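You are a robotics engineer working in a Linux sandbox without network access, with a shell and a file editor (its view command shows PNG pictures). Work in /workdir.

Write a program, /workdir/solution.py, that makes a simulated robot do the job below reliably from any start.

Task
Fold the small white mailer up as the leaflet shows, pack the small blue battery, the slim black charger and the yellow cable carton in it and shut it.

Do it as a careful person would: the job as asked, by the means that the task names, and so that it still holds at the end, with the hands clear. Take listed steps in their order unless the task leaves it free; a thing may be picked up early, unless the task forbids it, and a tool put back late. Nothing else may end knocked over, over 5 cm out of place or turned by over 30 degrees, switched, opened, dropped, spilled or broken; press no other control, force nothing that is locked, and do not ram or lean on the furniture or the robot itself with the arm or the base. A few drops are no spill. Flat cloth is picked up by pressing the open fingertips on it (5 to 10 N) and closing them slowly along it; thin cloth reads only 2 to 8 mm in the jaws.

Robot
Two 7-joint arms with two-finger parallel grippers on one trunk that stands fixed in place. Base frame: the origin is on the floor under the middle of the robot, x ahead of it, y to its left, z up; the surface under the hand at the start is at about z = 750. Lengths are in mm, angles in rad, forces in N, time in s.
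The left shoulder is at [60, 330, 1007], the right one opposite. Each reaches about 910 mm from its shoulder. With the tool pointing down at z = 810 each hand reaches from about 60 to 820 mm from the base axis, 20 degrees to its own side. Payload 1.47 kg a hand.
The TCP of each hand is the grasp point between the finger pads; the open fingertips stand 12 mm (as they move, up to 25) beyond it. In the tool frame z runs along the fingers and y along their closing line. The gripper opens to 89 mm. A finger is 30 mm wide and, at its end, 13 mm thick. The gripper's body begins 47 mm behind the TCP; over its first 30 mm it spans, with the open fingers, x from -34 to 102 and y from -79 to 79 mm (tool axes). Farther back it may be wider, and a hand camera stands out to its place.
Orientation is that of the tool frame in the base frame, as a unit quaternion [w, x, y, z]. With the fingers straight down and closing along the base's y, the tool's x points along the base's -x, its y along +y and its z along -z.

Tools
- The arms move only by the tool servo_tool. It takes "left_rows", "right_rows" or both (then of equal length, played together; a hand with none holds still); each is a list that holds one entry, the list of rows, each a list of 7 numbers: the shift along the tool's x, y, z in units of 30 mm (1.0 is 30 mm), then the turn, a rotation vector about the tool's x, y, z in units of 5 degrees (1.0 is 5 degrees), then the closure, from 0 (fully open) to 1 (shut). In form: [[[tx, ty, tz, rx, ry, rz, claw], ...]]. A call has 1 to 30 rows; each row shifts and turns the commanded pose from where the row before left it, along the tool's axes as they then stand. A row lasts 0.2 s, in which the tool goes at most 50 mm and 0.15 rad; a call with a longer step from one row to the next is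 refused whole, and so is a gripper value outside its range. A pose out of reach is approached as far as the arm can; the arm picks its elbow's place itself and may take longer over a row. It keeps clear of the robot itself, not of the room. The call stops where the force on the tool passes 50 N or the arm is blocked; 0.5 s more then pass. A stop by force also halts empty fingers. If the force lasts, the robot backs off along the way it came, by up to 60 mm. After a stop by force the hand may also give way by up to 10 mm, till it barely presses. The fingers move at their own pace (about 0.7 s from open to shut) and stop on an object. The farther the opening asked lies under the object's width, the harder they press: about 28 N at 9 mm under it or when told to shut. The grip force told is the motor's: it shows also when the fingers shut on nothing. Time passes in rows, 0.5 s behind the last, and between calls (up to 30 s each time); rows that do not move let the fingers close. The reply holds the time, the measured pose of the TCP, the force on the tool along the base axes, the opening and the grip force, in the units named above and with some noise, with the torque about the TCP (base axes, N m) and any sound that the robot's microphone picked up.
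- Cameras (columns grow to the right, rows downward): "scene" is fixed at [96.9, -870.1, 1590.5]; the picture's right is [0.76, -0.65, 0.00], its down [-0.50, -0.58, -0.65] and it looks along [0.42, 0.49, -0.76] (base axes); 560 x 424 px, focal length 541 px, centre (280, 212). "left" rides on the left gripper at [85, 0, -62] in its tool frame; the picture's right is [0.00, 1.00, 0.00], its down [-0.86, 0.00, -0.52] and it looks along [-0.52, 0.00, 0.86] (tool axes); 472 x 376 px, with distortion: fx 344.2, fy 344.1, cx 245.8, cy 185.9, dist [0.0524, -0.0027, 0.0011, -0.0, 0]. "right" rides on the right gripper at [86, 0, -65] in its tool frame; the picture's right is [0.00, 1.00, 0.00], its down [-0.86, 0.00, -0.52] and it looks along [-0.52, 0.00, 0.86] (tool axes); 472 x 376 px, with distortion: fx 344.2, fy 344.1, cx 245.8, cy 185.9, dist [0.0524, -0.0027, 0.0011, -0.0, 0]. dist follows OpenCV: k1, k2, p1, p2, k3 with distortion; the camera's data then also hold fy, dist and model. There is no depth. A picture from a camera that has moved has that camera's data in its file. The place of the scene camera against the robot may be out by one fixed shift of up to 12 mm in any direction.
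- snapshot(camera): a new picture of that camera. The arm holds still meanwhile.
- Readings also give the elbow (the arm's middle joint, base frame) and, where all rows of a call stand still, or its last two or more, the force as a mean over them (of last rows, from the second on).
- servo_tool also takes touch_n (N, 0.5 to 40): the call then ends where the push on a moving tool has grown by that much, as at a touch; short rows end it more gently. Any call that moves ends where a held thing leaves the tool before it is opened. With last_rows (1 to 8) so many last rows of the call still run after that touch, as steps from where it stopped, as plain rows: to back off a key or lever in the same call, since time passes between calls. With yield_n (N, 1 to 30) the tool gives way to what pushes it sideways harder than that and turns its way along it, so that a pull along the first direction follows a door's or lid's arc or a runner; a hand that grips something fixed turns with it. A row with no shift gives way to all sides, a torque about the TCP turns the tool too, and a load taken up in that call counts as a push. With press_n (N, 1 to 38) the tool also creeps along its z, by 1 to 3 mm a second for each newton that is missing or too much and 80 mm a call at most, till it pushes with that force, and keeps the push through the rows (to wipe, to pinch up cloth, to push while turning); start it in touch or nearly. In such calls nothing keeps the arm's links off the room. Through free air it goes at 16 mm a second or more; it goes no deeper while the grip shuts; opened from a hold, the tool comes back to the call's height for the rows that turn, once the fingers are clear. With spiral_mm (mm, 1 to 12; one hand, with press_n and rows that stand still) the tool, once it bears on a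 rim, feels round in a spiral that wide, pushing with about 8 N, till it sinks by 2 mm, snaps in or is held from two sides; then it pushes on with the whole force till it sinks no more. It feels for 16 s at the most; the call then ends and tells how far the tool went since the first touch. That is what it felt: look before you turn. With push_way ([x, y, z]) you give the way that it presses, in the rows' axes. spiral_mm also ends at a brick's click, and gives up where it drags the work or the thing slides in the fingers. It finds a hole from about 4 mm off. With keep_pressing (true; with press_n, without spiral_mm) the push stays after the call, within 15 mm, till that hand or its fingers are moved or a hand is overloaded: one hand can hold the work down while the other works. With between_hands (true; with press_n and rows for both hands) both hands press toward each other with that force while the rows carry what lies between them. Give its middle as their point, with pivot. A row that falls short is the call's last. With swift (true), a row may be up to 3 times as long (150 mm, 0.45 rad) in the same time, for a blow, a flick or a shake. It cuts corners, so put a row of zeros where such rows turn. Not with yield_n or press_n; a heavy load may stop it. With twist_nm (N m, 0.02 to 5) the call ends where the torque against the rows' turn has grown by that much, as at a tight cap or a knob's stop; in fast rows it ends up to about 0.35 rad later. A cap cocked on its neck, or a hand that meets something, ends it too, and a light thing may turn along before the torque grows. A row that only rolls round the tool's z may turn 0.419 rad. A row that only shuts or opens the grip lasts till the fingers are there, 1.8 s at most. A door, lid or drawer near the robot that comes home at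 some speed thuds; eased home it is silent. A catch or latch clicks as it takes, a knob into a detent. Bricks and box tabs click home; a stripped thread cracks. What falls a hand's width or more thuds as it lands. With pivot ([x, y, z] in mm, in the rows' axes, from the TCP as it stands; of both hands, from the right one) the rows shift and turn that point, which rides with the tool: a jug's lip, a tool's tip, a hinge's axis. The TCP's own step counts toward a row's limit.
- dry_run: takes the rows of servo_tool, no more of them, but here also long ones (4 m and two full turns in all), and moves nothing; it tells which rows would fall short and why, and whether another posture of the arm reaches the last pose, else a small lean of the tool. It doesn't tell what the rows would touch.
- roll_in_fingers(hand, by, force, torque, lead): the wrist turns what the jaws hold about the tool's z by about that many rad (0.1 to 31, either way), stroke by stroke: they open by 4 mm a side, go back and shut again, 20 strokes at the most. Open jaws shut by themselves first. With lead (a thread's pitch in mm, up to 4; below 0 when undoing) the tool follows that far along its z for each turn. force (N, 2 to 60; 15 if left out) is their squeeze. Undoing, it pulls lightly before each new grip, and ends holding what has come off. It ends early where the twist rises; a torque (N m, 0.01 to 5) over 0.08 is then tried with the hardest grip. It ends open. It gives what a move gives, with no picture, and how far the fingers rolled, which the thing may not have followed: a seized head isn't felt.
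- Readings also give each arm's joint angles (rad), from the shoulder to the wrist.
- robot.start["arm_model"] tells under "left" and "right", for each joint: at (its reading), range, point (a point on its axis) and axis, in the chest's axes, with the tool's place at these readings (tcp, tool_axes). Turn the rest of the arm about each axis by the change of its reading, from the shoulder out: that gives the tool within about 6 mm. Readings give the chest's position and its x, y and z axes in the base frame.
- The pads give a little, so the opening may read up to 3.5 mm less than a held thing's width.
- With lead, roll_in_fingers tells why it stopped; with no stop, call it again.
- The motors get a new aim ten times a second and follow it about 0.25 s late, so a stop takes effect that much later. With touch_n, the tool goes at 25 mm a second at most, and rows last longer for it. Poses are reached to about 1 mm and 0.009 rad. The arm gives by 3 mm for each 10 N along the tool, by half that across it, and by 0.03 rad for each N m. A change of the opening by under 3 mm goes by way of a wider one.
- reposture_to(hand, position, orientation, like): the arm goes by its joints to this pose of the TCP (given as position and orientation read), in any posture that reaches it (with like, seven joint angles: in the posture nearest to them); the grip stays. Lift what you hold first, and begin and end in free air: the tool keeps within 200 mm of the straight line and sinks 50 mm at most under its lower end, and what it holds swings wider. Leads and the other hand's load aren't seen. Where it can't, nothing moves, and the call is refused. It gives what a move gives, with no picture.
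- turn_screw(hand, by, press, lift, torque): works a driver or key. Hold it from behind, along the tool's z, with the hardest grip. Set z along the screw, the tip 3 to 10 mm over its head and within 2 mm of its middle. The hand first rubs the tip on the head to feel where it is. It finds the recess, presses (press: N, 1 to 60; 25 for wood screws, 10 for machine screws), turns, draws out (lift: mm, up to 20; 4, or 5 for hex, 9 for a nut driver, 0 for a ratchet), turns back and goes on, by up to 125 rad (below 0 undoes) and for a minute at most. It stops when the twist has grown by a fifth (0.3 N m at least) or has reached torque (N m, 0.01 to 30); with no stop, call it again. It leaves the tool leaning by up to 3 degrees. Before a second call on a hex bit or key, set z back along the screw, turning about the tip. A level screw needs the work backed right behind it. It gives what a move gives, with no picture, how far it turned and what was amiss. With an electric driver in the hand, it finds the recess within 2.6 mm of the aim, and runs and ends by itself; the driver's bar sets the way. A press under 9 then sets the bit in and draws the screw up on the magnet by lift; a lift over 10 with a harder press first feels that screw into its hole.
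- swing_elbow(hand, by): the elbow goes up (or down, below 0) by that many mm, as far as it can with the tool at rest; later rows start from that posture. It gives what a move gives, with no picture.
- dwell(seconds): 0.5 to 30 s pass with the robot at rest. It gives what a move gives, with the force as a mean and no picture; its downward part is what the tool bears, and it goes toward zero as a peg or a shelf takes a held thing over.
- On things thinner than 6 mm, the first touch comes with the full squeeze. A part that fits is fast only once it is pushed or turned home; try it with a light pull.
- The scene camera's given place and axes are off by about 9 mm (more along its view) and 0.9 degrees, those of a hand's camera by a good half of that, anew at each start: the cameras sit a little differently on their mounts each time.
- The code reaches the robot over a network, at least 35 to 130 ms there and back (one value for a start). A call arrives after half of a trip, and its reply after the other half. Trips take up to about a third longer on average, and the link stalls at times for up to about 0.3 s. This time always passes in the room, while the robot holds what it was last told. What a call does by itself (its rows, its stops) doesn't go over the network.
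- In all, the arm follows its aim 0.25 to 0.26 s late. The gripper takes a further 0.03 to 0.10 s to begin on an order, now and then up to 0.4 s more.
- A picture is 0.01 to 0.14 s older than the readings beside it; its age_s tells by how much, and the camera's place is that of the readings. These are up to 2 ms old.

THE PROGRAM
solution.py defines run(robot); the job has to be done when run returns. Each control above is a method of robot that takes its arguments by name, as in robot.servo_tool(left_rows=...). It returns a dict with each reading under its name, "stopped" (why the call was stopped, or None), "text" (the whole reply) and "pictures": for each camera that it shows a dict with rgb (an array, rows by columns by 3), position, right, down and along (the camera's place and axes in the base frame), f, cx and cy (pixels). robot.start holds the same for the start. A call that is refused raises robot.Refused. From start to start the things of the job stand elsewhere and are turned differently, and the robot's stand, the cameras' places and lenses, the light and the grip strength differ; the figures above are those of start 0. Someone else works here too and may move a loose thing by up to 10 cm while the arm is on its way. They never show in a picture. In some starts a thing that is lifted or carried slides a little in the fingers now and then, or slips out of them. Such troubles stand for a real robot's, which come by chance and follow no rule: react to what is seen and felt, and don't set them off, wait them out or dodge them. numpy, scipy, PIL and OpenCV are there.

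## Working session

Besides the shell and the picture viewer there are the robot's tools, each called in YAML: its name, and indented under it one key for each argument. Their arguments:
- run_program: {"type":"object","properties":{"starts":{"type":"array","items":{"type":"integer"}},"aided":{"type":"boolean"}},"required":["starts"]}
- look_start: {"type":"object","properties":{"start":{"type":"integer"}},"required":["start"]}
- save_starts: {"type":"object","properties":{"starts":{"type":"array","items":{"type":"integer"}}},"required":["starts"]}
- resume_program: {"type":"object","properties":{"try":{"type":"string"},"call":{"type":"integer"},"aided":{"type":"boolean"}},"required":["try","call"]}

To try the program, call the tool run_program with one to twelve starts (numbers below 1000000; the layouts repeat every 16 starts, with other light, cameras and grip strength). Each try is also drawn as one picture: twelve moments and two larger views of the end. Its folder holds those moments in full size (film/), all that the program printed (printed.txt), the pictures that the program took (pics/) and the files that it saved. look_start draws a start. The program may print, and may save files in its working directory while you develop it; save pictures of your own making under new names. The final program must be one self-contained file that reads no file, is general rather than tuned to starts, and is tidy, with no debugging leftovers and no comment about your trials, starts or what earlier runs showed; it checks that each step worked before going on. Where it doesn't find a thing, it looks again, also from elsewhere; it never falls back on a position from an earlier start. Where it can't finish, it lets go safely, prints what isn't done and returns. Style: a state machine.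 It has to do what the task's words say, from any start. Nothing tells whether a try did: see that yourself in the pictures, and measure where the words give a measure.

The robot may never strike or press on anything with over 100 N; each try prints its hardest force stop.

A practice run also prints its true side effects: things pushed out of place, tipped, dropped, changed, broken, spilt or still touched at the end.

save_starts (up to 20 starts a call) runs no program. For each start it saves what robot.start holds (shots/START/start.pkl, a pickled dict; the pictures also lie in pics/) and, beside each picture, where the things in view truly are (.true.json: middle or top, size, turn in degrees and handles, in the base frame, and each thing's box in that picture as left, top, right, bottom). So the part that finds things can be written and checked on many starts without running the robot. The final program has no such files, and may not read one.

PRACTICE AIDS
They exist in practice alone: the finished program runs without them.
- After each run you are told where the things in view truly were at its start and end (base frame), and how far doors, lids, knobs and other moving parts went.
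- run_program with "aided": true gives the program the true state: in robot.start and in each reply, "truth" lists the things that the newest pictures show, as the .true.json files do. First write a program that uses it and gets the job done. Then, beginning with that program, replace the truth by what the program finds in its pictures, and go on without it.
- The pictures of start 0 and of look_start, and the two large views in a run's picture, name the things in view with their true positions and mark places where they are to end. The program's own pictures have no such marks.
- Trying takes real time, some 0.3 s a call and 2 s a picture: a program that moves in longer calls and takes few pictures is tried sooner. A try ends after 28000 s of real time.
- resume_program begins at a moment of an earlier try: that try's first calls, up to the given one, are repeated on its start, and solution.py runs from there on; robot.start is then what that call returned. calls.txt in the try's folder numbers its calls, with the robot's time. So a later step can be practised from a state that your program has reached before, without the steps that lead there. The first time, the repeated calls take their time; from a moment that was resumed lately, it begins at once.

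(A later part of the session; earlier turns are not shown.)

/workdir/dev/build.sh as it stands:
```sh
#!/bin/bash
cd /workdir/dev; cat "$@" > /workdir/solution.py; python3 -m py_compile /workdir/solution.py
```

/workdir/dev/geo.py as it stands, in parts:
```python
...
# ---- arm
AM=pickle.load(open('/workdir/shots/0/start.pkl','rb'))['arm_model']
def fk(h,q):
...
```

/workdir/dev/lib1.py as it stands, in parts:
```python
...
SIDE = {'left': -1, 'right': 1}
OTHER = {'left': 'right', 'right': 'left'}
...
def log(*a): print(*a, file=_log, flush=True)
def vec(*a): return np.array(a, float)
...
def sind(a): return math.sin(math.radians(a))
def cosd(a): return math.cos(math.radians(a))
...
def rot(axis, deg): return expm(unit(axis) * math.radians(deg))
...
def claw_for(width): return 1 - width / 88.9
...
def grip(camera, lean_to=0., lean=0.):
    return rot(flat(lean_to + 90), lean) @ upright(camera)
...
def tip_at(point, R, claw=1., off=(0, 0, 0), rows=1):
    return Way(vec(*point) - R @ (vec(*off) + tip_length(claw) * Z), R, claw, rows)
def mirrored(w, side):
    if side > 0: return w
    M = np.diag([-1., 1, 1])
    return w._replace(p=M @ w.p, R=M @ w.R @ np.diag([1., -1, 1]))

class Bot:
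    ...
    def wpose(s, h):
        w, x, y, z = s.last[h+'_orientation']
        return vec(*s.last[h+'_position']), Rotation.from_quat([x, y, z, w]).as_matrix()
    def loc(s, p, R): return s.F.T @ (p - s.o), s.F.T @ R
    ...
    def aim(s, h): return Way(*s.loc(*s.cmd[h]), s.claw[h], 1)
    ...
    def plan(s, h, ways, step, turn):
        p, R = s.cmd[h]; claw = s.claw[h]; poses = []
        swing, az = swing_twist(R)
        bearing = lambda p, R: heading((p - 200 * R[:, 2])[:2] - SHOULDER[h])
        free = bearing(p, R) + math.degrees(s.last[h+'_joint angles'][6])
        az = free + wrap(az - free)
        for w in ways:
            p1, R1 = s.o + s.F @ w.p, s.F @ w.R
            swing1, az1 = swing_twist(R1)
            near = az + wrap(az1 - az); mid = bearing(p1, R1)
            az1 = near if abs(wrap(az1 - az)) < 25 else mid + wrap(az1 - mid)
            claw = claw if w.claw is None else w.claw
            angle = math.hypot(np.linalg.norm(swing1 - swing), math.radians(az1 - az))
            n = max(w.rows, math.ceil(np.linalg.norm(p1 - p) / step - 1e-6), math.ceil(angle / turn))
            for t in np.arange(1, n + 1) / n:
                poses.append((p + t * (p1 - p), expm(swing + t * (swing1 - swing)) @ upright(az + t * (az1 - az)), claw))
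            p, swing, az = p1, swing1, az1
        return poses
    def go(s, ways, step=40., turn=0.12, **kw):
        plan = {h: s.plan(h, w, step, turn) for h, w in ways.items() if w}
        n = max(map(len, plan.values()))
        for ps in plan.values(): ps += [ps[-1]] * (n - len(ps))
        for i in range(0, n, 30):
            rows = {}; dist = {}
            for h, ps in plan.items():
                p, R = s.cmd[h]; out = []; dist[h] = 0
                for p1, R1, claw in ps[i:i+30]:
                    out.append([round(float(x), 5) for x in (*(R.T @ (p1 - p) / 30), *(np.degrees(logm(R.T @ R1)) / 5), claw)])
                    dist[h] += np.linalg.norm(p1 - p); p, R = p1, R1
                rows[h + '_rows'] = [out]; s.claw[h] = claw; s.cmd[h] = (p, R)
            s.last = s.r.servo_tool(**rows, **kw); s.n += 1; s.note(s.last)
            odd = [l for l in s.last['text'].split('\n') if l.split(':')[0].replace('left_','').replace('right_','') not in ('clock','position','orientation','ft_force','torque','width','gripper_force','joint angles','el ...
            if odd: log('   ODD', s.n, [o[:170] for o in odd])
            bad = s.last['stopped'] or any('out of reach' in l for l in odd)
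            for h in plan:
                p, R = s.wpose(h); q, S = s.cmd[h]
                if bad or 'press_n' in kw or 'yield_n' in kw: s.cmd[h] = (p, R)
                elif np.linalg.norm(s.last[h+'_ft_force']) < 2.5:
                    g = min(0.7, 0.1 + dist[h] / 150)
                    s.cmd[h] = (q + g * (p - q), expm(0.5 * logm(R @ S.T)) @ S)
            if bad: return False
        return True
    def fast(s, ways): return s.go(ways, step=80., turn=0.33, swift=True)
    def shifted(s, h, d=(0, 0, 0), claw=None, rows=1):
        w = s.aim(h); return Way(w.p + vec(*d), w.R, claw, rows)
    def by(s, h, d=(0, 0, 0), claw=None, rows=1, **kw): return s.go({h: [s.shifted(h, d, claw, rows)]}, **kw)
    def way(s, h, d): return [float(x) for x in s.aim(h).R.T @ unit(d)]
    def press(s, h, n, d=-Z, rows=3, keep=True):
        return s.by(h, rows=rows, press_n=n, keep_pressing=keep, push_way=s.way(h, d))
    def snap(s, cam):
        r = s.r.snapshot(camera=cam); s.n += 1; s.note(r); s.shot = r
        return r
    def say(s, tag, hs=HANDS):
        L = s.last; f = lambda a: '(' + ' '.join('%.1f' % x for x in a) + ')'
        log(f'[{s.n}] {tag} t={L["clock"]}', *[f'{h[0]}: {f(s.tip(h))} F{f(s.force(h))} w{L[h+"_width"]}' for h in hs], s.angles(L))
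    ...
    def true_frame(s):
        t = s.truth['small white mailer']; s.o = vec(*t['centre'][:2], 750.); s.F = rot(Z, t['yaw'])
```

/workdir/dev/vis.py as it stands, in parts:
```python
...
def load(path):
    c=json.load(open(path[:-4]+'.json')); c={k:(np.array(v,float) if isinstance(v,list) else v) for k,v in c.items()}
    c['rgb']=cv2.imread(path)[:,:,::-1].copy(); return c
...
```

run_program:
  starts: [8,9,13]
  aided: true

```text
start 8: the program ran to its end; ended at 32 s after 25 calls; force stops 0; side effects: spares mailer is still touched; picture: runs/011_start8/film.png
truly, at the start (base frame, mm): small white mailer middle [484.0, 35.0, 751.0], turned -89.0 degrees; small blue battery middle [651.0, 280.0, 759.0], turned -34.0 degrees; small white mailer inside top [488.0, 35.0, 753.0], turned -89.0 degrees; slim black charger middle [575.0, -246.0, 758.0], turned 107.0 degrees; yellow cable carton middle [587.0, -321.0, 758.0], turned -111.0 degrees; small white mailer left front ear middle [401.0, 141.0, 751.0], turned to -0.0 degrees (shut 90.0, open 0.0); small white mailer left outer wall middle [482.0, 155.0, 751.0], turned to -0.0 degrees (shut 90.0, open 0.0); small white mailer left wall top middle [482.0, 190.0, 751.0], turned to -0.0 degrees (shut 90.0, open 0.0); small white mailer left inner wall middle [481.0, 224.0, 751.0], turned to 0.0 degrees (shut 90.0, open 0.0); small white mailer front wall middle [401.0, 34.0, 751.0], turned to 0.0 degrees (shut 90.0, open 0.0); small white mailer left back ear middle [564.0, 143.0, 751.0], turned to 0.0 degrees (shut 90.0, open 0.0); small white mailer right inner wall middle [486.0, -154.0, 751.0], turned to 0.0 degrees (shut 90.0, open 0.0); small white mailer right wall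 top middle [485.0, -120.0, 751.0], turned to -0.0 degrees (shut 90.0, open 0.0); small white mailer back wall middle [567.0, 36.0, 751.0], turned to -0.0 degrees (shut 90.0, open 0.0); small white mailer right front ear middle [403.0, -74.0, 751.0], turned to -0.0 degrees (shut 90.0, open 0.0); small white mailer right outer wall middle [485.0, -85.0, 751.0], turned to -0.0 degrees (shut 90.0, open 0.0)
truly, at the end (base frame, mm): small white mailer middle [499.0, 33.0, 751.0], turned -90.0 degrees; small blue battery middle [651.0, 280.0, 759.0], turned -34.0 degrees; small white mailer inside top [503.0, 33.0, 753.0], turned -90.0 degrees; slim black charger middle [575.0, -246.0, 758.0], turned 107.0 degrees; yellow cable carton middle [587.0, -321.0, 758.0], turned -111.0 degrees; small white mailer left outer wall middle [499.0, 153.0, 752.0], turned to 0.0 degrees (shut 90.0, open 0.0); small white mailer back wall middle [582.0, 33.0, 751.0], turned to 0.0 degrees (shut 90.0, open 0.0); small white mailer front wall middle [416.0, 33.0, 752.0], turned to 0.2 degrees (shut 90.0, open 0.0); small white mailer left back ear middle [580.0, 141.0, 752.0], turned to 0.0 degrees (shut 90.0, open 0.0); small white mailer left wall top middle [499.0, 188.0, 752.0], turned to -0.0 degrees (shut 90.0, open 0.0); small white mailer right front ear middle [417.0, -74.0, 752.0], turned to -0.0 degrees (shut 90.0, open 0.0); small white mailer left front ear middle [417.0, 141.0, 752.0], turned to 0.0 degrees (shut 90.0, open 0.0); small white mailer left inner wall middle [499.0, 222.0, 752.0], turned to -0.0 degrees (shut 90.0, open 0.0); small white mailer right outer wall middle [498.0, -87.0, 752.0], turned to 0.0 degrees (shut 90.0, open 0.0); small white mailer lid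 middle [663.0, 33.0, 752.0], turned to -0.0 degrees (shut 90.0, open 0.0); small white mailer left lid wing middle [663.0, 133.0, 752.0], turned to 0.0 degrees (shut 90.0, open 0.0)
truly, parts that move: small white mailer left front ear turns from 90 (shut) to 0 (open) degrees: -0 at the start, -0 to -0 on the way, 0 at the end; small white mailer left outer wall turns from 90 (shut) to 0 (open) degrees: -0 at the start, -0 to -0 on the way, 0 at the end; small white mailer left wall top turns from 90 (shut) to 0 (open) degrees: -0 at the start, -0 to -0 on the way, -0 at the end; small white mailer left inner wall turns from 90 (shut) to 0 (open) degrees: 0 at the start, 0 to 0 on the way, -0 at the end; small white mailer front wall turns from 90 (shut) to 0 (open) degrees: 0 at the start, 0 to 0.2 on the way, 0.2 at the end; small white mailer left back ear turns from 90 (shut) to 0 (open) degrees: 0 at the start, 0 to 0 on the way, 0 at the end; small white mailer right inner wall turns from 90 (shut) to 0 (open) degrees: 0 at the start, 0 to 0 on the way, 0 at the end; small white mailer right wall top turns from 90 (shut) to 0 (open) degrees: -0 at the start, -0 to -0 on the way, 0 at the end

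start 9: the program ran to its end; ended at 30 s after 25 calls; force stops 0; side effects: spares mailer is still touched; picture: runs/011_start9/film.png
truly, at the start (base frame, mm): small white mailer middle [613.0, 115.0, 751.0], turned 3.0 degrees; small blue battery middle [635.0, 436.0, 759.0], turned 129.0 degrees; small white mailer inside top [613.0, 119.0, 753.0], turned 3.0 degrees; slim black charger middle [742.0, -61.0, 758.0], turned -30.0 degrees; yellow cable carton middle [733.0, -169.0, 758.0], turned 28.0 degrees; mailer leaflet middle [689.0, -444.0, 883.0], turned -88.0 degrees; small white mailer left lid wing middle [504.0, 273.0, 751.0], turned to 0.0 degrees (shut 90.0, open 0.0); small white mailer left back ear middle [501.0, 190.0, 751.0], turned to 0.0 degrees (shut 90.0, open 0.0); small white mailer left inner wall middle [425.0, 104.0, 751.0], turned to -0.0 degrees (shut 90.0, open 0.0); small white mailer left wall top middle [459.0, 106.0, 751.0], turned to -0.0 degrees (shut 90.0, open 0.0); small white mailer left outer wall middle [494.0, 108.0, 751.0], turned to -0.0 degrees (shut 90.0, open 0.0); small white mailer lid middle [603.0, 280.0, 751.0], turned to -0.0 degrees (shut 90.0, open 0.0); small white mailer back wall middle [608.0, 198.0, 751.0], turned to -0.0 degrees (shut 90.0, open 0.0); small white mailer tuck flap middle [599.0, 357.0, 751.0], turned to -0.0 degrees (shut 90.0, open 0.0); small white mailer left front ear middle [511.0, 28.0, 751.0], turned to -0.0 degrees (shut 90.0, open 0.0)
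truly, at the end (base frame, mm): small white mailer middle [614.0, 123.0, 751.0], turned 3.0 degrees; small blue battery middle [635.0, 439.0, 759.0], turned 128.0 degrees; small white mailer inside top [614.0, 127.0, 753.0], turned 3.0 degrees; slim black charger middle [742.0, -61.0, 758.0], turned -30.0 degrees; yellow cable carton middle [733.0, -169.0, 758.0], turned 28.0 degrees; small white mailer left outer wall middle [494.0, 118.0, 752.0], turned to 0.1 degrees (shut 90.0, open 0.0); small white mailer back wall middle [610.0, 207.0, 751.0], turned to 0.0 degrees (shut 90.0, open 0.0); small white mailer left back ear middle [503.0, 200.0, 752.0], turned to 0.0 degrees (shut 90.0, open 0.0); small white mailer front wall middle [618.0, 41.0, 752.0], turned to 0.1 degrees (shut 90.0, open 0.0); small white mailer left wall top middle [459.0, 116.0, 752.0], turned to -0.0 degrees (shut 90.0, open 0.0); small white mailer left front ear middle [511.0, 37.0, 752.0], turned to 0.0 degrees (shut 90.0, open 0.0); small white mailer left inner wall middle [425.0, 114.0, 752.0], turned to -0.0 degrees (shut 90.0, open 0.0); small white mailer lid middle [606.0, 288.0, 752.0], turned to 0.0 degrees (shut 90.0, open 0.0); small white mailer left lid wing middle [506.0, 283.0, 752.0], turned to 0.0 degrees (shut 90.0, open 0.0); small white mailer right outer wall middle [734.0, 129.0, 752.0], turned to 0.0 degrees (shut 90.0, open 0.0); small white mailer right back ear middle [718.0, 210.0, 752.0], turned to 0.1 degrees (shut 90.0, open 0.0)
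truly, parts that move: small white mailer left lid wing turns from 90 (shut) to 0 (open) degrees: 0 at the start, 0 to 0 on the way, 0 at the end; small white mailer left back ear turns from 90 (shut) to 0 (open) degrees: 0 at the start, 0 to 0 on the way, 0 at the end; small white mailer left inner wall turns from 90 (shut) to 0 (open) degrees: -0 at the start, -0 to -0 on the way, -0 at the end; small white mailer left wall top turns from 90 (shut) to 0 (open) degrees: -0 at the start, -0 to -0 on the way, -0 at the end; small white mailer left outer wall turns from 90 (shut) to 0 (open) degrees: -0 at the start, -0 to 0.1 on the way, 0.1 at the end; small white mailer lid turns from 90 (shut) to 0 (open) degrees: -0 at the start, -0 to -0 on the way, 0 at the end; small white mailer back wall turns from 90 (shut) to 0 (open) degrees: -0 at the start, -0 to -0 on the way, 0 at the end; small white mailer tuck flap turns from 90 (shut) to 0 (open) degrees: -0 at the start, -0 to -0 on the way, -0 at the end

start 13: the program ran to its end; ended at 31 s after 25 calls; force stops 0; side effects: none; picture: runs/011_start13/film.png
truly, at the start (base frame, mm): small white mailer middle [457.0, -38.0, 751.0], turned 162.0 degrees; small blue battery middle [528.0, 152.0, 759.0], turned 45.0 degrees; small white mailer inside top [456.0, -41.0, 753.0], turned 162.0 degrees; slim black charger middle [645.0, -216.0, 758.0], turned -44.0 degrees; yellow cable carton middle [636.0, -339.0, 758.0], turned -56.0 degrees; small white mailer front wall middle [482.0, 41.0, 751.0], turned to 0.0 degrees (shut 90.0, open 0.0); small white mailer right front ear middle [380.0, 73.0, 751.0], turned to -0.0 degrees (shut 90.0, open 0.0); small white mailer left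 front ear middle [585.0, 8.0, 751.0], turned to -0.0 degrees (shut 90.0, open 0.0); small white mailer right outer wall middle [343.0, -1.0, 751.0], turned to -0.0 degrees (shut 90.0, open 0.0); small white mailer tuck flap middle [384.0, -268.0, 751.0], turned to -0.0 degrees (shut 90.0, open 0.0); small white mailer left lid wing middle [503.0, -224.0, 751.0], turned to 0.0 degrees (shut 90.0, open 0.0); small white mailer left outer wall middle [572.0, -74.0, 751.0], turned to -0.0 degrees (shut 90.0, open 0.0); small white mailer lid middle [408.0, -194.0, 751.0], turned to -0.0 degrees (shut 90.0, open 0.0); small white mailer left wall top middle [605.0, -84.0, 751.0], turned to -0.0 degrees (shut 90.0, open 0.0); small white mailer back wall middle [432.0, -117.0, 751.0], turned to -0.0 degrees (shut 90.0, open 0.0); small white mailer left inner wall middle [637.0, -95.0, 751.0], turned to -0.0 degrees (shut 90.0, open 0.0)
truly, at the end (base frame, mm): small white mailer middle [439.0, -83.0, 752.0], turned 160.0 degrees; small blue battery middle [528.0, 152.0, 759.0], turned 45.0 degrees; small white mailer inside top [438.0, -87.0, 753.0], turned 160.0 degrees; slim black charger middle [645.0, -216.0, 758.0], turned -44.0 degrees; yellow cable carton middle [636.0, -339.0, 758.0], turned -56.0 degrees; small white mailer front wall middle [467.0, -6.0, 752.0], turned to -0.0 degrees (shut 90.0, open 0.0); small white mailer left front ear middle [568.0, -43.0, 752.0], turned to 0.0 degrees (shut 90.0, open 0.0); small white mailer back wall middle [411.0, -162.0, 752.0], turned to 0.0 degrees (shut 90.0, open 0.0); small white mailer left outer wall middle [552.0, -124.0, 752.0], turned to 0.0 degrees (shut 90.0, open 0.0); small white mailer lid middle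 [383.0, -238.0, 752.0], turned to -0.0 degrees (shut 90.0, open 0.0); small white mailer left back ear middle [513.0, -197.0, 752.0], turned to 0.0 degrees (shut 90.0, open 0.0); small white mailer right back ear middle [310.0, -124.0, 752.0], turned to 0.0 degrees (shut 90.0, open 0.0); small white mailer right front ear middle [366.0, 30.0, 752.0], turned to 0.0 degrees (shut 90.0, open 0.0); small white mailer left wall top middle [585.0, -136.0, 752.0], turned to -0.0 degrees (shut 90.0, open 0.0); small white mailer left lid wing middle [477.0, -272.0, 752.0], turned to 0.0 degrees (shut 90.0, open 0.0); small white mailer right outer wall middle [326.0, -43.0, 752.0], turned to 0.0 degrees (shut 90.0, open 0.0)
truly, parts that move: small white mailer front wall turns from 90 (shut) to 0 (open) degrees: 0 at the start, 0 to 0 on the way, -0 at the end; small white mailer right front ear turns from 90 (shut) to 0 (open) degrees: -0 at the start, -0 to -0 on the way, 0 at the end; small white mailer left front ear turns from 90 (shut) to 0 (open) degrees: -0 at the start, -0 to -0 on the way, 0 at the end; small white mailer right outer wall turns from 90 (shut) to 0 (open) degrees: -0 at the start, -0 to -0 on the way, 0 at the end; small white mailer tuck flap turns from 90 (shut) to 0 (open) degrees: -0 at the start, -0 to -0 on the way, -0 at the end; small white mailer left lid wing turns from 90 (shut) to 0 (open) degrees: 0 at the start, 0 to 0 on the way, 0 at the end; small white mailer left outer wall turns from 90 (shut) to 0 (open) degrees: -0 at the start, -0 to -0 on the way, 0 at the end; small white mailer lid turns from 90 (shut) to 0 (open) degrees: -0 at the start, -0 to -0 on the way, -0 at the end
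```

```bash
cd /workdir; for d in $(ls -d runs/* | tail -3); do echo $d; cut -c1-230 $d/log.txt; done
```

```text
runs/011_start13
   ODD 1 ["right hand out of reach, approached as far as the arm can: row 4 (row 4: the arm would meet the robot's body; short by 40.0 mm and 0.07 rad)"]
[1] over t=1.6 l: (-8.6 -125.4 188.1) F(0.1 -0.7 0.0) w88.9 r: (-10.1 91.5 147.2) F(0.0 0.5 0.3) w0.0  M=[0. 0. 1.] y162 t0
   ODD 2 ["right hand out of reach, approached as far as the arm can: row 1 (row 1: the arm would meet the robot's body; short by 32.0 mm and 0.035 rad)"]
   ODD 3 ["right hand out of reach, approached as far as the arm can: row 1 (row 1: the arm would meet the robot's body; short by 3.0 mm and 0.0 rad)"]
[3] touch t=3.1 r: (-9.2 90.2 146.5) F(-0.4 -0.1 0.5) w0.0  M=[0. 0. 1.] y162 t0
   ODD 4 ["right hand out of reach, approached as far as the arm can: row 1 (row 1: the arm would meet the robot's body; short by 0.0 mm and 0.0 rad)"]
[4] press t=3.9 r: (-9.3 90.2 145.6) F(0.0 0.9 -0.1) w0.0  M=[0. 0. 1.] y162 t0
[5] drag t=5.3 r: (-9.8 110.6 123.7) F(0.2 -0.2 0.5) w0.0  M=[0. 0. 1.] y162 t0
[6] press t=6.5 r: (-9.6 111.1 103.9) F(-0.3 -0.2 -0.0) w0.0  M=[0. 0. 1.] y162 t0
[8] table t=11.6 l: (-34.5 -74.3 3.8) F(0.8 -0.5 0.9) w88.9  M=[0. 0. 1.] y162 t0
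[9] edge t=13.2 l: (-34.7 -61.8 4.5) F(0.0 -0.1 0.3) w88.9  M=[1. 8. 2.] y162 t0
[10] N5 up 20 t=14.4 l: (-34.3 -50.9 24.3) F(-1.5 -0.7 -0.1) w88.9 r: (-9.4 111.1 88.7) F(0.4 -0.1 0.4) w0.0  M=[0. 9. 2.] y162 t0
[11] off t=15.4 l: (-33.3 -64.9 39.5) F(-0.2 -0.7 0.3) w88.9  M=[0. 9. 2.] y162 t0
[14] table t=18.9 l: (-35.6 -74.9 4.0) F(0.2 -0.2 -0.2) w88.9  M=[0. 0. 2.] y162 t0
[15] edge t=20.5 l: (-35.9 -56.5 5.3) F(-0.2 -0.5 1.1) w88.9  M=[ 0. 13.  2.] y161 t0
[16] N9 up 20 t=21.7 l: (-35.7 -42.6 24.3) F(-0.1 0.7 1.3) w88.9 r: (-9.8 102.5 88.7) F(0.3 0.6 -0.4) w0.0  M=[ 1. 14.  2.] y161 t0
[17] off t=22.7 l: (-36.3 -54.9 38.9) F(-0.3 1.2 0.0) w88.9  M=[ 1. 14.  2.] y161 t0
[20] table t=26.3 l: (-36.2 -75.2 4.0) F(0.1 -0.7 -0.2) w88.9  M=[0. 0. 2.] y161 t0
[21] edge t=27.9 l: (-35.6 -46.1 4.0) F(-0.1 -0.3 0.5) w88.9  M=[ 1. 24.  2.] y160 t0
[22] N14 up 20 t=29.1 l: (-36.1 -22.7 23.7) F(0.8 0.3 1.1) w88.9 r: (-12.1 88.4 88.7) F(0.5 -0.5 0.5) w0.0  M=[ 2. 26.  2.] y160 t0
[23] off t=30.1 l: (-35.5 -36.1 39.6) F(0.1 0.8 0.3) w88.9  M=[ 2. 26.  2.] y160 t0
runs/011_start8
   ODD 1 ['right hand out of reach, approached as far as the arm can: row 5 (row 5: joint 7 at its end (1 is at the shoulder); short by 5.0 mm and 0.035 rad)']
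[1] over t=1.9 l: (-80.1 -25.8 211.8) F(-0.5 0.1 0.8) w0.0 r: (41.6 -79.4 125.2) F(-0.2 -0.4 -0.5) w88.7  M=[0. 0. 1.] y-89 t0
[3] touch t=9.2 l: (-34.7 4.3 10.0) F(-1.0 0.0 0.0) w0.0  M=[0. 0. 1.] y-89 t0
[4] press t=10.4 l: (-34.7 4.4 9.5) F(-1.1 -3.1 10.7) w0.0  M=[0. 0. 1.] y-89 t0
[5] drag t=11.8 l: (-34.6 24.2 9.5) F(-2.3 -4.8 11.3) w0.0  M=[ 1. 13.  1.] y-90 t0
[6] press t=13.0 l: (-35.8 10.9 9.1) F(-3.9 -10.8 27.8) w0.0  M=[0. 0. 1.] y-90 t0
   ODD 7 ['right hand out of reach, approached as far as the arm can: row 1 (row 1: joint 7 at its end (1 is at the shoulder); short by 23.0 mm and 0.0 rad)']
[8] table t=16.8 r: (40.4 -89.8 107.9) F(0.0 0.4 0.1) w88.7  M=[1. 1. 1.] y-90 t0
   ODD 9 ['right hand out of reach, approached as far as the arm can: row 1 (row 1: joint 7 at its end (1 is at the shoulder); short by 0.0 mm and 0.0 rad)']
[9] edge t=17.6 r: (40.9 -88.8 106.7) F(-0.6 1.1 0.5) w88.7  M=[1. 1. 1.] y-90 t0
   ODD 10 ['right hand out of reach, approached as far as the arm can: row 1 (row 1: joint 7 at its end (1 is at the shoulder); short by 7.0 mm and 0.0 rad)']
[10] N5 up 20 t=18.3 l: (-35.7 11.6 9.2) F(-3.9 -11.5 31.5) w0.0 r: (41.0 -89.0 106.3) F(0.3 1.1 -0.2) w88.7  M=[1. 1. 1.] y-90 t0
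[11] off t=20.1 r: (42.2 -102.4 120.8) F(-0.5 -0.1 0.3) w88.7  M=[1. 1. 1.] y-90 t0
   ODD 12 ['right hand out of reach, approached as far as the arm can: row 2 (row 2: joint 7 at its end (1 is at the shoulder); short by 25.0 mm and 0.017 rad)']
   ODD 13 ['right hand out of reach, approached as far as the arm can: row 1 (row 1: joint 7 at its end (1 is at the shoulder); short by 29.0 mm and 0.017 rad)']
[14] table t=23.3 r: (40.3 -90.2 79.3) F(0.0 0.0 0.0) w88.7  M=[0. 0. 1.] y-90 t0
   ODD 15 ['right hand out of reach, approached as far as the arm can: row 1 (row 1: joint 7 at its end (1 is at the shoulder); short by 0.0 mm and 0.0 rad)']
[15] edge t=24.1 r: (41.2 -88.4 78.8) F(-0.3 -0.1 -0.4) w88.7  M=[0. 0. 1.] y-90 t0
   ODD 16 ['right hand out of reach, approached as far as the arm can: row 1 (row 1: joint 7 at its end (1 is at the shoulder); short by 7.0 mm and 0.0 rad)']
[16] N9 up 20 t=24.9 l: (-36.5 10.9 9.2) F(-3.1 -9.8 31.4) w0.0 r: (41.1 -88.5 78.9) F(0.3 -0.8 -0.6) w88.7  M=[0. 0. 1.] y-90 t0
[17] off t=25.9 r: (40.3 -103.7 94.0) F(0.1 -0.6 -0.4) w88.7  M=[0. 0. 1.] y-90 t0
   ODD 18 ['right hand out of reach, approached as far as the arm can: row 1 (row 1: joint 7 at its end (1 is at the shoulder); short by 16.0 mm and 0.017 rad)']
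   ODD 19 ['right hand out of reach, approached as far as the arm can: row 1 (row 1: joint 7 at its end (1 is at the shoulder); short by 20.0 mm and 0.017 rad)']
[20] table t=28.8 r: (39.3 -92.0 63.8) F(-0.2 0.0 0.0) w88.7  M=[0. 1. 1.] y-90 t0
   ODD 21 ['right hand out of reach, approached as far as the arm can: row 1 (row 1: joint 7 at its end (1 is at the shoulder); short by 0.0 mm and 0.0 rad)']
[21] edge t=29.6 r: (39.1 -87.8 63.6) F(0.1 1.1 -0.3) w88.7  M=[0. 1. 1.] y-90 t0
   ODD 22 ['right hand out of reach, approached as far as the arm can: row 1 (row 1: joint 7 at its end (1 is at the shoulder); short by 7.0 mm and 0.0 rad)']
[22] N14 up 20 t=30.4 l: (-36.4 11.3 9.1) F(-3.4 -9.1 30.1) w0.0 r: (40.6 -86.7 63.8) F(0.1 -0.4 -0.8) w88.7  M=[0. 1. 1.] y-90 t0
[23] off t=31.4 r: (39.1 -102.7 79.8) F(-0.1 -0.3 -0.3) w88.7  M=[0. 1. 1.] y-90 t0
   ODD 24 ['right hand out of reach, approached as far as the arm can: row 1 (row 1: joint 7 at its end (1 is at the shoulder); short by 10.0 mm and 0.017 rad)']
runs/011_start9
   ODD 1 ['right hand out of reach, approached as far as the arm can: row 4 (row 4: joint 7 at its end (1 is at the shoulder); short by 57.0 mm and 0.262 rad)']
[1] over t=3.6 l: (-73.0 34.9 133.6) F(-0.6 0.0 0.4) w0.0 r: (-104.6 -526.0 210.1) F(0.4 0.8 1.0) w88.8  M=[0. 0. 1.] y3 t0
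[3] touch t=6.6 l: (-34.4 5.3 10.0) F(0.1 -0.4 -0.5) w0.0  M=[ 1. -0.  1.] y3 t0
[4] press t=7.9 l: (-34.0 4.8 9.5) F(-2.5 1.8 10.9) w0.0  M=[ 1. -0.  1.] y3 t0
[5] drag t=9.3 l: (-34.3 19.5 9.8) F(-0.5 -5.4 10.3) w0.0  M=[1. 8. 1.] y3 t0
[6] press t=10.6 l: (-35.6 11.5 9.4) F(-6.3 -0.1 27.7) w0.0  M=[0. 0. 1.] y3 t0
   ODD 7 ['right hand out of reach, approached as far as the arm can: row 1 (row 1: joint 7 at its end (1 is at the shoulder); short by 26.0 mm and 0.122 rad)']
[8] table t=13.1 r: (-106.7 -532.1 201.4) F(1.3 0.0 -0.7) w88.8  M=[0. 0. 1.] y3 t0
   ODD 9 ['right hand out of reach, approached as far as the arm can: row 1 (row 1: joint 7 at its end (1 is at the shoulder); short by 0.0 mm and 0.0 rad)']
[9] edge t=13.9 r: (-107.2 -529.5 199.4) F(0.4 1.1 0.1) w88.8  M=[0. 0. 1.] y3 t0
   ODD 10 ['right hand out of reach, approached as far as the arm can: row 1 (row 1: joint 7 at its end (1 is at the shoulder); short by 7.0 mm and 0.0 rad)']
[10] N5 up 20 t=14.8 l: (-35.5 11.5 9.4) F(-7.4 2.0 32.6) w0.0 r: (-107.0 -529.3 199.6) F(-0.2 -0.4 -0.1) w88.8  M=[0. 0. 1.] y3 t0
[11] off t=16.6 r: (-106.2 -544.5 214.1) F(-0.0 -0.4 -0.3) w88.8  M=[0. 0. 1.] y3 t0
   ODD 12 ['right hand out of reach, approached as far as the arm can: row 1 (row 1: joint 7 at its end (1 is at the shoulder); short by 25.0 mm and 0.105 rad)']
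   ODD 13 ['right hand out of reach, approached as far as the arm can: row 1 (row 1: joint 7 at its end (1 is at the shoulder); short by 29.0 mm and 0.122 rad)']
[14] table t=19.8 r: (-105.8 -542.2 206.1) F(-1.0 0.3 -0.3) w88.8  M=[0. 0. 1.] y3 t0
   ODD 15 ['right hand out of reach, approached as far as the arm can: row 2 (row 2: joint 7 at its end (1 is at the shoulder); short by 0.0 mm and 0.0 rad)']
[15] edge t=20.8 r: (-106.2 -537.5 204.9) F(0.0 0.2 0.2) w88.8  M=[0. 0. 1.] y3 t0
   ODD 16 ['right hand out of reach, approached as far as the arm can: row 1 (row 1: joint 7 at its end (1 is at the shoulder); short by 7.0 mm and 0.0 rad)']
[16] N9 up 20 t=21.6 l: (-35.3 11.5 9.4) F(-6.7 1.7 32.7) w0.0 r: (-106.1 -537.6 205.0) F(0.1 0.9 -0.3) w88.8  M=[0. 0. 1.] y3 t0
[17] off t=22.7 r: (-105.9 -552.1 220.5) F(-0.6 -0.1 1.4) w88.8  M=[0. 0. 1.] y3 t0
   ODD 18 ['right hand out of reach, approached as far as the arm can: row 1 (row 1: joint 7 at its end (1 is at the shoulder); short by 25.0 mm and 0.105 rad)']
   ODD 19 ['right hand out of reach, approached as far as the arm can: row 1 (row 1: joint 7 at its end (1 is at the shoulder); short by 30.0 mm and 0.122 rad)']
[20] table t=25.9 r: (-105.6 -549.8 211.1) F(0.5 0.2 -0.6) w88.8  M=[0. 0. 1.] y3 t0
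   ODD 21 ['right hand out of reach, approached as far as the arm can: row 1 (row 1: joint 7 at its end (1 is at the shoulder); short by 0.0 mm and 0.0 rad)']
[21] edge t=26.7 r: (-106.0 -547.0 209.4) F(0.2 -0.1 -0.2) w88.8  M=[0. 0. 1.] y3 t0
   ODD 22 ['right hand out of reach, approached as far as the arm can: row 1 (row 1: joint 7 at its end (1 is at the shoulder); short by 7.0 mm and 0.0 rad)']
[22] N14 up 20 t=27.6 l: (-35.1 11.5 9.4) F(-7.5 1.0 32.5) w0.0 r: (-105.6 -546.5 209.5) F(-0.2 -0.3 -0.3) w88.8  M=[0. 0. 1.] y3 t0
[23] off t=28.6 r: (-106.0 -561.3 225.2) F(-0.2 -1.0 -0.1) w88.8  M=[0. 0. 1.] y3 t0
   ODD 24 ['right hand out of reach, approached as far as the arm can: row 1 (row 1: joint 7 at its end (1 is at the shoulder); short by 24.0 mm and 0.105 rad)']
```

```bash
cd /workdir; python3 - <<'E'
import re
s=open('dev/lib1.py').read()
s=s.replace("free = bearing(p, R) + math.degrees(s.last[h+'_joint angles'][6])","free = bearing(p, R) - SIDE[h] * math.degrees(s.last[h+'_joint angles'][6])")
open('dev/lib1.py','w').write(s)
import pickle,numpy as np
for i in range(16):
    d=pickle.load(open(f'shots/{i}/start.pkl','rb')); o=[]
    for h,sg,sy in(('left',-1,330),('right',1,-330)):
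        p=d[h+'_position']; b=np.degrees(np.arctan2(p[1]-sy,p[0]-60)); j=d[h+'_joint angles']
        m=d['arm_model'][h]
        o.append(f"{h[0]} {np.round(p).astype(int)} q{np.round(d[h+'_orientation'],1)} az {b-sg*np.degrees(j[6]):.0f} j3 {j[2]:.1f}")
    print(i,*o)
E
cat > dev/e5.py <<'E'
def run(robot):
    b = Bot(robot); b.true_frame()
    lift = 'right'; hold = OTHER[lift]; side = SIDE[lift]
    m = lambda w: mirrored(w, side)
    RH = grip(180, 180, 28)
    P = rot(X, 4) @ grip(0, 0, 0); off = (0, 44.45, 0)
    b.fast({hold: [m(tip_at((-30, 10, 90), RH))], lift: [m(tip_at((35, -125, 120), P, 0, off))]}); b.say('over')
    b.go({hold: [m(tip_at((-30, 10, 16), RH))]})
    b.by(hold, (0, 0, -15), step=3, touch_n=3); b.say('touch', [hold])
    b.press(hold, 32); b.say('press', [hold])
    for N in (6, 10, 14):
        b.go({lift: [m(tip_at((35, -122, 20), P, 0, off)), m(tip_at((35, -120, 6), P, 0, off))]})
        b.by(lift, (0, 0, -10), step=2, touch_n=2); b.say('table', [lift])
        b.by(lift, rows=5, press_n=N, keep_pressing=True, push_way=b.way(lift, Y)); b.say('edge', [lift])
        for a0, a1, wa in ((0, 20, 5), (20, 40, 30), (40, 60, 50)):
            arc = lambda a: vec(0, 62.7 * (1 - cosd(a)), 62.7 * sind(a))
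            b.go({lift: [b.shifted(lift, arc(a) - arc(a0)) for a in np.linspace(a0, a1, 4)[1:]]}, press_n=N, keep_pressing=True, push_way=b.way(lift, (0, cosd(wa), -sind(wa)))); b.say(f'N{N} up {a1}')
            if b.truth['small white mailer front wall']['now'] < a1 - 12: break
        b.by(lift, (0, -15, 15), rows=2); b.say('off', [lift])
        b.true_frame()
        if b.truth['small white mailer front wall']['now'] > 25: break
        b.go({lift: [m(tip_at((35, -125, 70), P, 0, off))]})
    b.snap('scene')
E
dev/build.sh lib1.py e5.py
```

```text
0 l [452 100 993] q[0. 0. 1. 0.] az -180 j3 0.1 r [ 413 -208 1090] q[0. 0. 1. 0.] az 159 j3 -0.8
1 l [ 381   90 1065] q[0. 0. 1. 0.] az -177 j3 -0.2 r [ 401 -231 1054] q[0. 0. 1. 0.] az 155 j3 -0.8
2 l [ 485  225 1001] q[0. 0. 1. 0.] az -159 j3 -1.2 r [ 433 -164 1030] q[0. 0. 1. 0.] az 164 j3 -0.9
3 l [ 386   64 1066] q[ 0.  0.  1. -0.] az -180 j3 0.0 r [ 415 -204 1079] q[0. 0. 1. 0.] az 159 j3 -0.8
4 l [ 417  334 1016] q[0. 0. 1. 0.] az 153 j3 0.8 r [452 -97 993] q[0. 0. 1. 0.] az 180 j3 0.1
5 l [492 207 983] q[0. 0. 1. 0.] az -162 j3 -1.3 r [ 426 -180 1032] q[0. 0. 1. 0.] az 162 j3 -0.9
6 l [455 218 991] q[0. 0. 1. 0.] az -162 j3 -1.0 r [ 440 -145 1054] q[0. 0. 1. 0.] az 168 j3 -0.9
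7 l [475 261 984] q[0. 0. 1. 0.] az -166 j3 -1.0 r [ 452  -99 1015] q[0. 0. 1. 0.] az 180 j3 0.1
8 l [ 442  136 1050] q[0. 0. 1. 0.] az -177 j3 -0.3 r [ 425 -184 1076] q[0. 0. 1. 0.] az 161 j3 -0.8
9 l [ 382  262 1093] q[0. 0. 1. 0.] az -146 j3 -0.8 r [ 483 -626 1012] q[0. 0. 1. 0.] az -178 j3 -0.3
10 l [ 421  192 1080] q[0. 0. 1. 0.] az -176 j3 -0.3 r [ 416 -202 1082] q[0. 0. 1. 0.] az 159 j3 -0.8
11 l [ 455   85 1025] q[0. 0. 1. 0.] az -180 j3 0.1 r [ 376 -270 1077] q[0. 0. 1. 0.] az 150 j3 -0.7
12 l [ 414  208 1057] q[0. 0. 1. 0.] az -175 j3 -0.3 r [ 424 -185 1006] q[0. 0. 1. 0.] az 161 j3 -0.9
13 l [ 493  118 1002] q[0. 0. 1. 0.] az -180 j3 0.1 r [ 477 -338 1051] q[0. 0. 1. 0.] az -165 j3 0.9
14 l [ 386   64 1059] q[ 0.  0.  1. -0.] az -180 j3 0.0 r [ 385 -257 1093] q[0. 0. 1. 0.] az 152 j3 -0.7
15 l [ 443  135 1054] q[0. 0. 1. 0.] az -176 j3 -0.4 r [ 503 -266 1019] q[0. 0. 1. 0.] az 170 j3 -1.1
```

run_program:
  starts: [8]
  aided: true

```text
start 8: the program ran to its end; ended at 30 s after 23 calls; force stops 1, the hardest at 50 N; side effects: spares mailer is still touched; picture: runs/012_start8/film.png
truly, at the start (base frame, mm): small white mailer middle [484.0, 35.0, 751.0], turned -89.0 degrees; small blue battery middle [651.0, 280.0, 759.0], turned -34.0 degrees; small white mailer inside top [488.0, 35.0, 753.0], turned -89.0 degrees; slim black charger middle [575.0, -246.0, 758.0], turned 107.0 degrees; yellow cable carton middle [587.0, -321.0, 758.0], turned -111.0 degrees; small white mailer left front ear middle [401.0, 141.0, 751.0], turned to -0.0 degrees (shut 90.0, open 0.0); small white mailer left outer wall middle [482.0, 155.0, 751.0], turned to -0.0 degrees (shut 90.0, open 0.0); small white mailer left wall top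 middle [482.0, 190.0, 751.0], turned to -0.0 degrees (shut 90.0, open 0.0); small white mailer left inner wall middle [481.0, 224.0, 751.0], turned to 0.0 degrees (shut 90.0, open 0.0); small white mailer front wall middle [401.0, 34.0, 751.0], turned to 0.0 degrees (shut 90.0, open 0.0); small white mailer left back ear middle [564.0, 143.0, 751.0], turned to 0.0 degrees (shut 90.0, open 0.0); small white mailer right inner wall middle [486.0, -154.0, 751.0], turned to 0.0 degrees (shut 90.0, open 0.0); small white mailer right wall top middle [485.0, -120.0, 751.0], turned to -0.0 degrees (shut 90.0, open 0.0); small white mailer back wall middle [567.0, 36.0, 751.0], turned to -0.0 degrees (shut 90.0, open 0.0); small white mailer right front ear middle [403.0, -74.0, 751.0], turned to -0.0 degrees (shut 90.0, open 0.0); small white mailer right outer wall middle [485.0, -85.0, 751.0], turned to -0.0 degrees (shut 90.0, open 0.0)
truly, at the end (base frame, mm): small white mailer middle [523.0, 39.0, 751.0], turned -86.0 degrees; small blue battery middle [651.0, 280.0, 759.0], turned -34.0 degrees; small white mailer inside top [527.0, 40.0, 753.0], turned -86.0 degrees; slim black charger middle [575.0, -246.0, 758.0], turned 107.0 degrees; yellow cable carton middle [587.0, -321.0, 758.0], turned -111.0 degrees; small white mailer front wall middle [441.0, 33.0, 752.0], turned to 0.4 degrees (shut 90.0, open 0.0); small white mailer left outer wall middle [515.0, 159.0, 752.0], turned to 0.0 degrees (shut 90.0, open 0.0); small white mailer left front ear middle [434.0, 140.0, 752.0], turned to 0.0 degrees (shut 90.0, open 0.0); small white mailer right front ear middle [450.0, -74.0, 752.0], turned to 0.0 degrees (shut 90.0, open 0.0); small white mailer back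 wall middle [606.0, 45.0, 752.0], turned to 0.0 degrees (shut 90.0, open 0.0); small white mailer left wall top middle [512.0, 194.0, 752.0], turned to 0.0 degrees (shut 90.0, open 0.0); small white mailer left back ear middle [597.0, 153.0, 752.0], turned to 0.0 degrees (shut 90.0, open 0.0); small white mailer right outer wall middle [532.0, -80.0, 752.0], turned to 0.0 degrees (shut 90.0, open 0.0); small white mailer left inner wall middle [509.0, 228.0, 752.0], turned to 0.0 degrees (shut 90.0, open 0.0); small white mailer right wall top middle [535.0, -115.0, 752.0], turned to 0.0 degrees (shut 90.0, open 0.0); small white mailer right back ear middle [613.0, -62.0, 752.0], turned to 0.0 degrees (shut 90.0, open 0.0)
truly, parts that move: small white mailer left front ear turns from 90 (shut) to 0 (open) degrees: -0 at the start, -0 to -0 on the way, 0 at the end; small white mailer left outer wall turns from 90 (shut) to 0 (open) degrees: -0 at the start, -0 to -0 on the way, 0 at the end; small white mailer left wall top turns from 90 (shut) to 0 (open) degrees: -0 at the start, -0 to -0 on the way, 0 at the end; small white mailer left inner wall turns from 90 (shut) to 0 (open) degrees: 0 at the start, 0 to 0 on the way, 0 at the end; small white mailer front wall turns from 90 (shut) to 0 (open) degrees: 0 at the start, 0 to 0.4 on the way, 0.4 at the end; small white mailer left back ear turns from 90 (shut) to 0 (open) degrees: 0 at the start, 0 to 0 on the way, 0 at the end; small white mailer right inner wall turns from 90 (shut) to 0 (open) degrees: 0 at the start, 0 to 0 on the way, -0 at the end; small white mailer right wall top turns from 90 (shut) to 0 (open) degrees: -0 at the start, -0 to -0 on the way, 0 at the end
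```

```bash
cd /workdir; cat > dev/last.sh <<'E'
#!/bin/bash
cd /workdir; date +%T; for d in $(ls -d runs/* | tail -${1:-1}); do echo $d; cut -c1-${2:-230} $d/log.txt; done
E
chmod +x dev/last.sh; dev/last.sh
```

```text
08:22:39
runs/012_start8
[1] over t=3.8 l: (-29.2 8.3 89.9) F(-0.3 0.4 0.5) w0.0 r: (33.5 -81.0 124.5) F(-0.1 -0.4 -0.7) w88.7  M=[0. 0. 1.] y-89 t0
[3] touch t=6.2 l: (-32.3 10.2 9.8) F(-0.4 -0.3 1.0) w0.0  M=[0. 0. 1.] y-89 t0
[4] press t=7.3 l: (-31.5 10.7 9.2) F(-4.3 -7.1 20.6) w0.0  M=[ 1. -0.  1.] y-89 t0
[6] table t=10.3 r: (35.4 -75.8 3.9) F(-0.7 -0.1 -0.7) w88.7  M=[ 1. -0.  1.] y-89 t0
   ODD 7 ['stops so far: 1, the hardest at 50 N', 'stopped in row 5 (left hand): the force on the tool passed its limit at 50 N (the readings are from after the stop); the commanded pose is now the measured one']
[7] edge t=11.9 r: (35.0 -68.6 3.3) F(0.6 -0.9 0.5) w88.7  M=[1. 2. 1.] y-89 t0
   ODD 8 ['stops so far: 1, the hardest at 50 N']
[8] N6 up 20 t=13.1 l: (-31.6 12.3 9.9) F(-0.0 -1.1 3.5) w0.0 r: (34.9 -56.8 23.8) F(-0.4 0.6 -0.7) w88.7  M=[1. 2. 1.] y-89 t0
   ODD 9 ['stops so far: 1, the hardest at 50 N']
[9] off t=14.1 r: (34.9 -70.5 38.4) F(0.1 -0.1 -0.3) w88.7  M=[1. 2. 1.] y-89 t0
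   ODD 10 ['stops so far: 1, the hardest at 50 N']
   ODD 11 ['stops so far: 1, the hardest at 50 N']
   ODD 12 ['stops so far: 1, the hardest at 50 N']
[12] table t=17.6 r: (35.8 -75.7 3.5) F(0.7 -0.4 -0.6) w88.7  M=[0. 0. 1.] y-89 t0
   ODD 13 ['stops so far: 1, the hardest at 50 N']
[13] edge t=19.2 r: (35.3 -56.3 5.2) F(0.2 -0.8 1.2) w88.7  M=[-1. 12.  2.] y-88 t0
   ODD 14 ['stops so far: 1, the hardest at 50 N']
[14] N10 up 20 t=20.4 l: (-32.6 10.3 10.0) F(-0.4 -0.4 0.7) w0.0 r: (35.8 -42.4 24.6) F(0.7 0.5 0.7) w88.7  M=[-1. 12.  1.] y-88 t0
   ODD 15 ['stops so far: 1, the hardest at 50 N']
[15] off t=21.4 r: (35.4 -55.4 38.3) F(-1.2 -0.2 0.4) w88.7  M=[-1. 12.  1.] y-88 t0
   ODD 16 ['stops so far: 1, the hardest at 50 N']
   ODD 17 ['stops so far: 1, the hardest at 50 N']
   ODD 18 ['stops so far: 1, the hardest at 50 N']
[18] table t=25.0 r: (34.7 -74.2 3.6) F(-0.6 -0.7 0.0) w88.7  M=[0. 1. 1.] y-88 t0
   ODD 19 ['stops so far: 1, the hardest at 50 N']
[19] edge t=26.6 r: (35.1 -47.3 4.0) F(-0.1 -0.0 -0.0) w88.7  M=[-2. 22.  1.] y-86 t0
   ODD 20 ['stops so far: 1, the hardest at 50 N']
[20] N14 up 20 t=27.8 l: (-31.9 -1.1 10.0) F(0.0 1.2 0.1) w0.0 r: (35.1 -24.9 22.7) F(0.3 0.2 0.6) w88.7  M=[-3. 25.  1.] y-86 t0
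   ODD 21 ['stops so far: 1, the hardest at 50 N']
[21] off t=28.8 r: (34.0 -39.4 39.3) F(-1.3 -0.2 -0.9) w88.7  M=[-3. 25.  1.] y-86 t0
   ODD 22 ['stops so far: 1, the hardest at 50 N']
```

```bash
cd /workdir; sed -i "s/and 'allow a turn' not in l/and 'stops so far' not in l and 'allow a turn' not in l/" dev/lib1.py; cat > dev/e6.py <<'E'
def run(robot):
    b = Bot(robot); b.true_frame(); h = 'right'
    def pry(tilt, width, v, z, rows=1):
        return tip_at((35, v, z), grip(0, 90, tilt), claw_for(width), (0, -(width / 2 + (8.3 if tilt > 0 else 0)), 0), rows)
    def stroke(steps, P):
        for seq in steps:
            dz = b.aim(h).p[2] - pry(*stroke.now, 0).p[2]
            b.go({h: [pry(t, w, v, dz) for t, w, v in seq]}, press_n=P, keep_pressing=True); stroke.now = seq[-1]
            b.say(f'  {seq[-1]}', [h])
    b.fast({h: [pry(-1.5, 88.9, -28.5, 100)], 'left': [tip_at((-220, 0, 200), grip(180))]})
    b.go({h: [pry(-1.5, 88.9, -28.5, 10)]})
    b.by(h, (0, 0, -12), step=1.5, touch_n=3); b.say('touch', [h])
    b.press(h, 25); b.say('press', [h])
    stroke.now = (-1.5, 88.9, -28.5)
    stroke([[(-1.5, 85, -30.5), (-1.5, 81, -32.5), (-1.5, 77.5, -34.3), (-1.5, 77.5, -34.3)],
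            [(0, 74, -36), (3, 74, -27.7), (7, 74, -27.7)], [(11, 70.8, -29.3), (15, 70.8, -29.3), (19, 70.8, -29.3)], [(23, 67.5, -31), (27, 67.5, -31), (31, 67.5, -31)]], 25)
    b.snap('scene')
    b.by(h, (0, 0, 6), claw=0., rows=3); b.say('open', [h])
    b.go({h: [pry(20, 88.9, -35, 30), pry(0, 88.9, -35, 10)]}); b.say('free', [h])
    b.snap('scene')
E
dev/build.sh lib1.py e6.py
```

```text
(no output)
```

run_program:
  starts: [8]
  aided: true

```text
start 8: the program ran to its end; ended at 16 s after 12 calls; force stops 1, the hardest at 50 N; side effects: none; picture: runs/013_start8/film.png
truly, at the start (base frame, mm): small white mailer middle [484.0, 35.0, 751.0], turned -89.0 degrees; small blue battery middle [651.0, 280.0, 759.0], turned -34.0 degrees; small white mailer inside top [488.0, 35.0, 753.0], turned -89.0 degrees; slim black charger middle [575.0, -246.0, 758.0], turned 107.0 degrees; yellow cable carton middle [587.0, -321.0, 758.0], turned -111.0 degrees; small white mailer left front ear middle [401.0, 141.0, 751.0], turned to -0.0 degrees (shut 90.0, open 0.0); small white mailer left outer wall middle [482.0, 155.0, 751.0], turned to -0.0 degrees (shut 90.0, open 0.0); small white mailer left wall top middle [482.0, 190.0, 751.0], turned to -0.0 degrees (shut 90.0, open 0.0); small white mailer left inner wall middle [481.0, 224.0, 751.0], turned to 0.0 degrees (shut 90.0, open 0.0); small white mailer front wall middle [401.0, 34.0, 751.0], turned to 0.0 degrees (shut 90.0, open 0.0); small white mailer left back ear middle [564.0, 143.0, 751.0], turned to 0.0 degrees (shut 90.0, open 0.0); small white mailer right inner wall middle [486.0, -154.0, 751.0], turned to 0.0 degrees (shut 90.0, open 0.0); small white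 mailer right wall top middle [485.0, -120.0, 751.0], turned to -0.0 degrees (shut 90.0, open 0.0); small white mailer back wall middle [567.0, 36.0, 751.0], turned to -0.0 degrees (shut 90.0, open 0.0); small white mailer right front ear middle [403.0, -74.0, 751.0], turned to -0.0 degrees (shut 90.0, open 0.0); small white mailer right outer wall middle [485.0, -85.0, 751.0], turned to -0.0 degrees (shut 90.0, open 0.0)
truly, at the end (base frame, mm): small white mailer middle [483.0, 37.0, 751.0], turned -90.0 degrees; small blue battery middle [651.0, 280.0, 759.0], turned -34.0 degrees; small white mailer inside top [487.0, 37.0, 753.0], turned -90.0 degrees; slim black charger middle [575.0, -246.0, 758.0], turned 107.0 degrees; yellow cable carton middle [587.0, -321.0, 758.0], turned -111.0 degrees; small white mailer front wall middle [400.0, 36.0, 753.0], turned to 3.0 degrees (shut 90.0, open 0.0); small white mailer right front ear middle [402.0, -72.0, 753.0], turned to 0.1 degrees (shut 90.0, open 0.0); small white mailer right outer wall middle [484.0, -83.0, 752.0], turned to 0.4 degrees (shut 90.0, open 0.0); small white mailer right wall top middle [484.0, -118.0, 752.0], turned to -0.1 degrees (shut 90.0, open 0.0); small white mailer left front ear middle [400.0, 143.0, 753.0], turned to -0.0 degrees (shut 90.0, open 0.0); small white mailer back wall middle [566.0, 37.0, 752.0], turned to 0.0 degrees (shut 90.0, open 0.0); small white mailer right inner wall middle [484.0, -152.0, 752.0], turned to -0.0 degrees (shut 90.0, open 0.0); small white mailer right back ear middle [565.0, -70.0, 752.0], turned to 0.2 degrees (shut 90.0, open 0.0); small white mailer left outer wall middle [482.0, 157.0, 752.0], turned to 0.1 degrees (shut 90.0, open 0.0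); small white mailer left wall top middle [481.0, 191.0, 752.0], turned to -0.0 degrees (shut 90.0, open 0.0); small white mailer left back ear middle [563.0, 145.0, 752.0], turned to 0.0 degrees (shut 90.0, open 0.0)
truly, parts that move: small white mailer left front ear turns from 90 (shut) to 0 (open) degrees: -0 at the start, -0 to -0 on the way, -0 at the end; small white mailer left outer wall turns from 90 (shut) to 0 (open) degrees: -0 at the start, -0 to 0.7 on the way, 0.1 at the end; small white mailer left wall top turns from 90 (shut) to 0 (open) degrees: -0 at the start, -0.1 to -0 on the way, -0 at the end; small white mailer left inner wall turns from 90 (shut) to 0 (open) degrees: 0 at the start, 0 to 0 on the way, 0 at the end; small white mailer front wall turns from 90 (shut) to 0 (open) degrees: 0 at the start, 0 to 7.4 on the way, 3 at the end; small white mailer left back ear turns from 90 (shut) to 0 (open) degrees: 0 at the start, 0 to 0 on the way, 0 at the end; small white mailer right inner wall turns from 90 (shut) to 0 (open) degrees: 0 at the start, -0.1 to 0 on the way, -0 at the end; small white mailer right wall top turns from 90 (shut) to 0 (open) degrees: -0 at the start, -0.1 to -0 on the way, -0.1 at the end
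```

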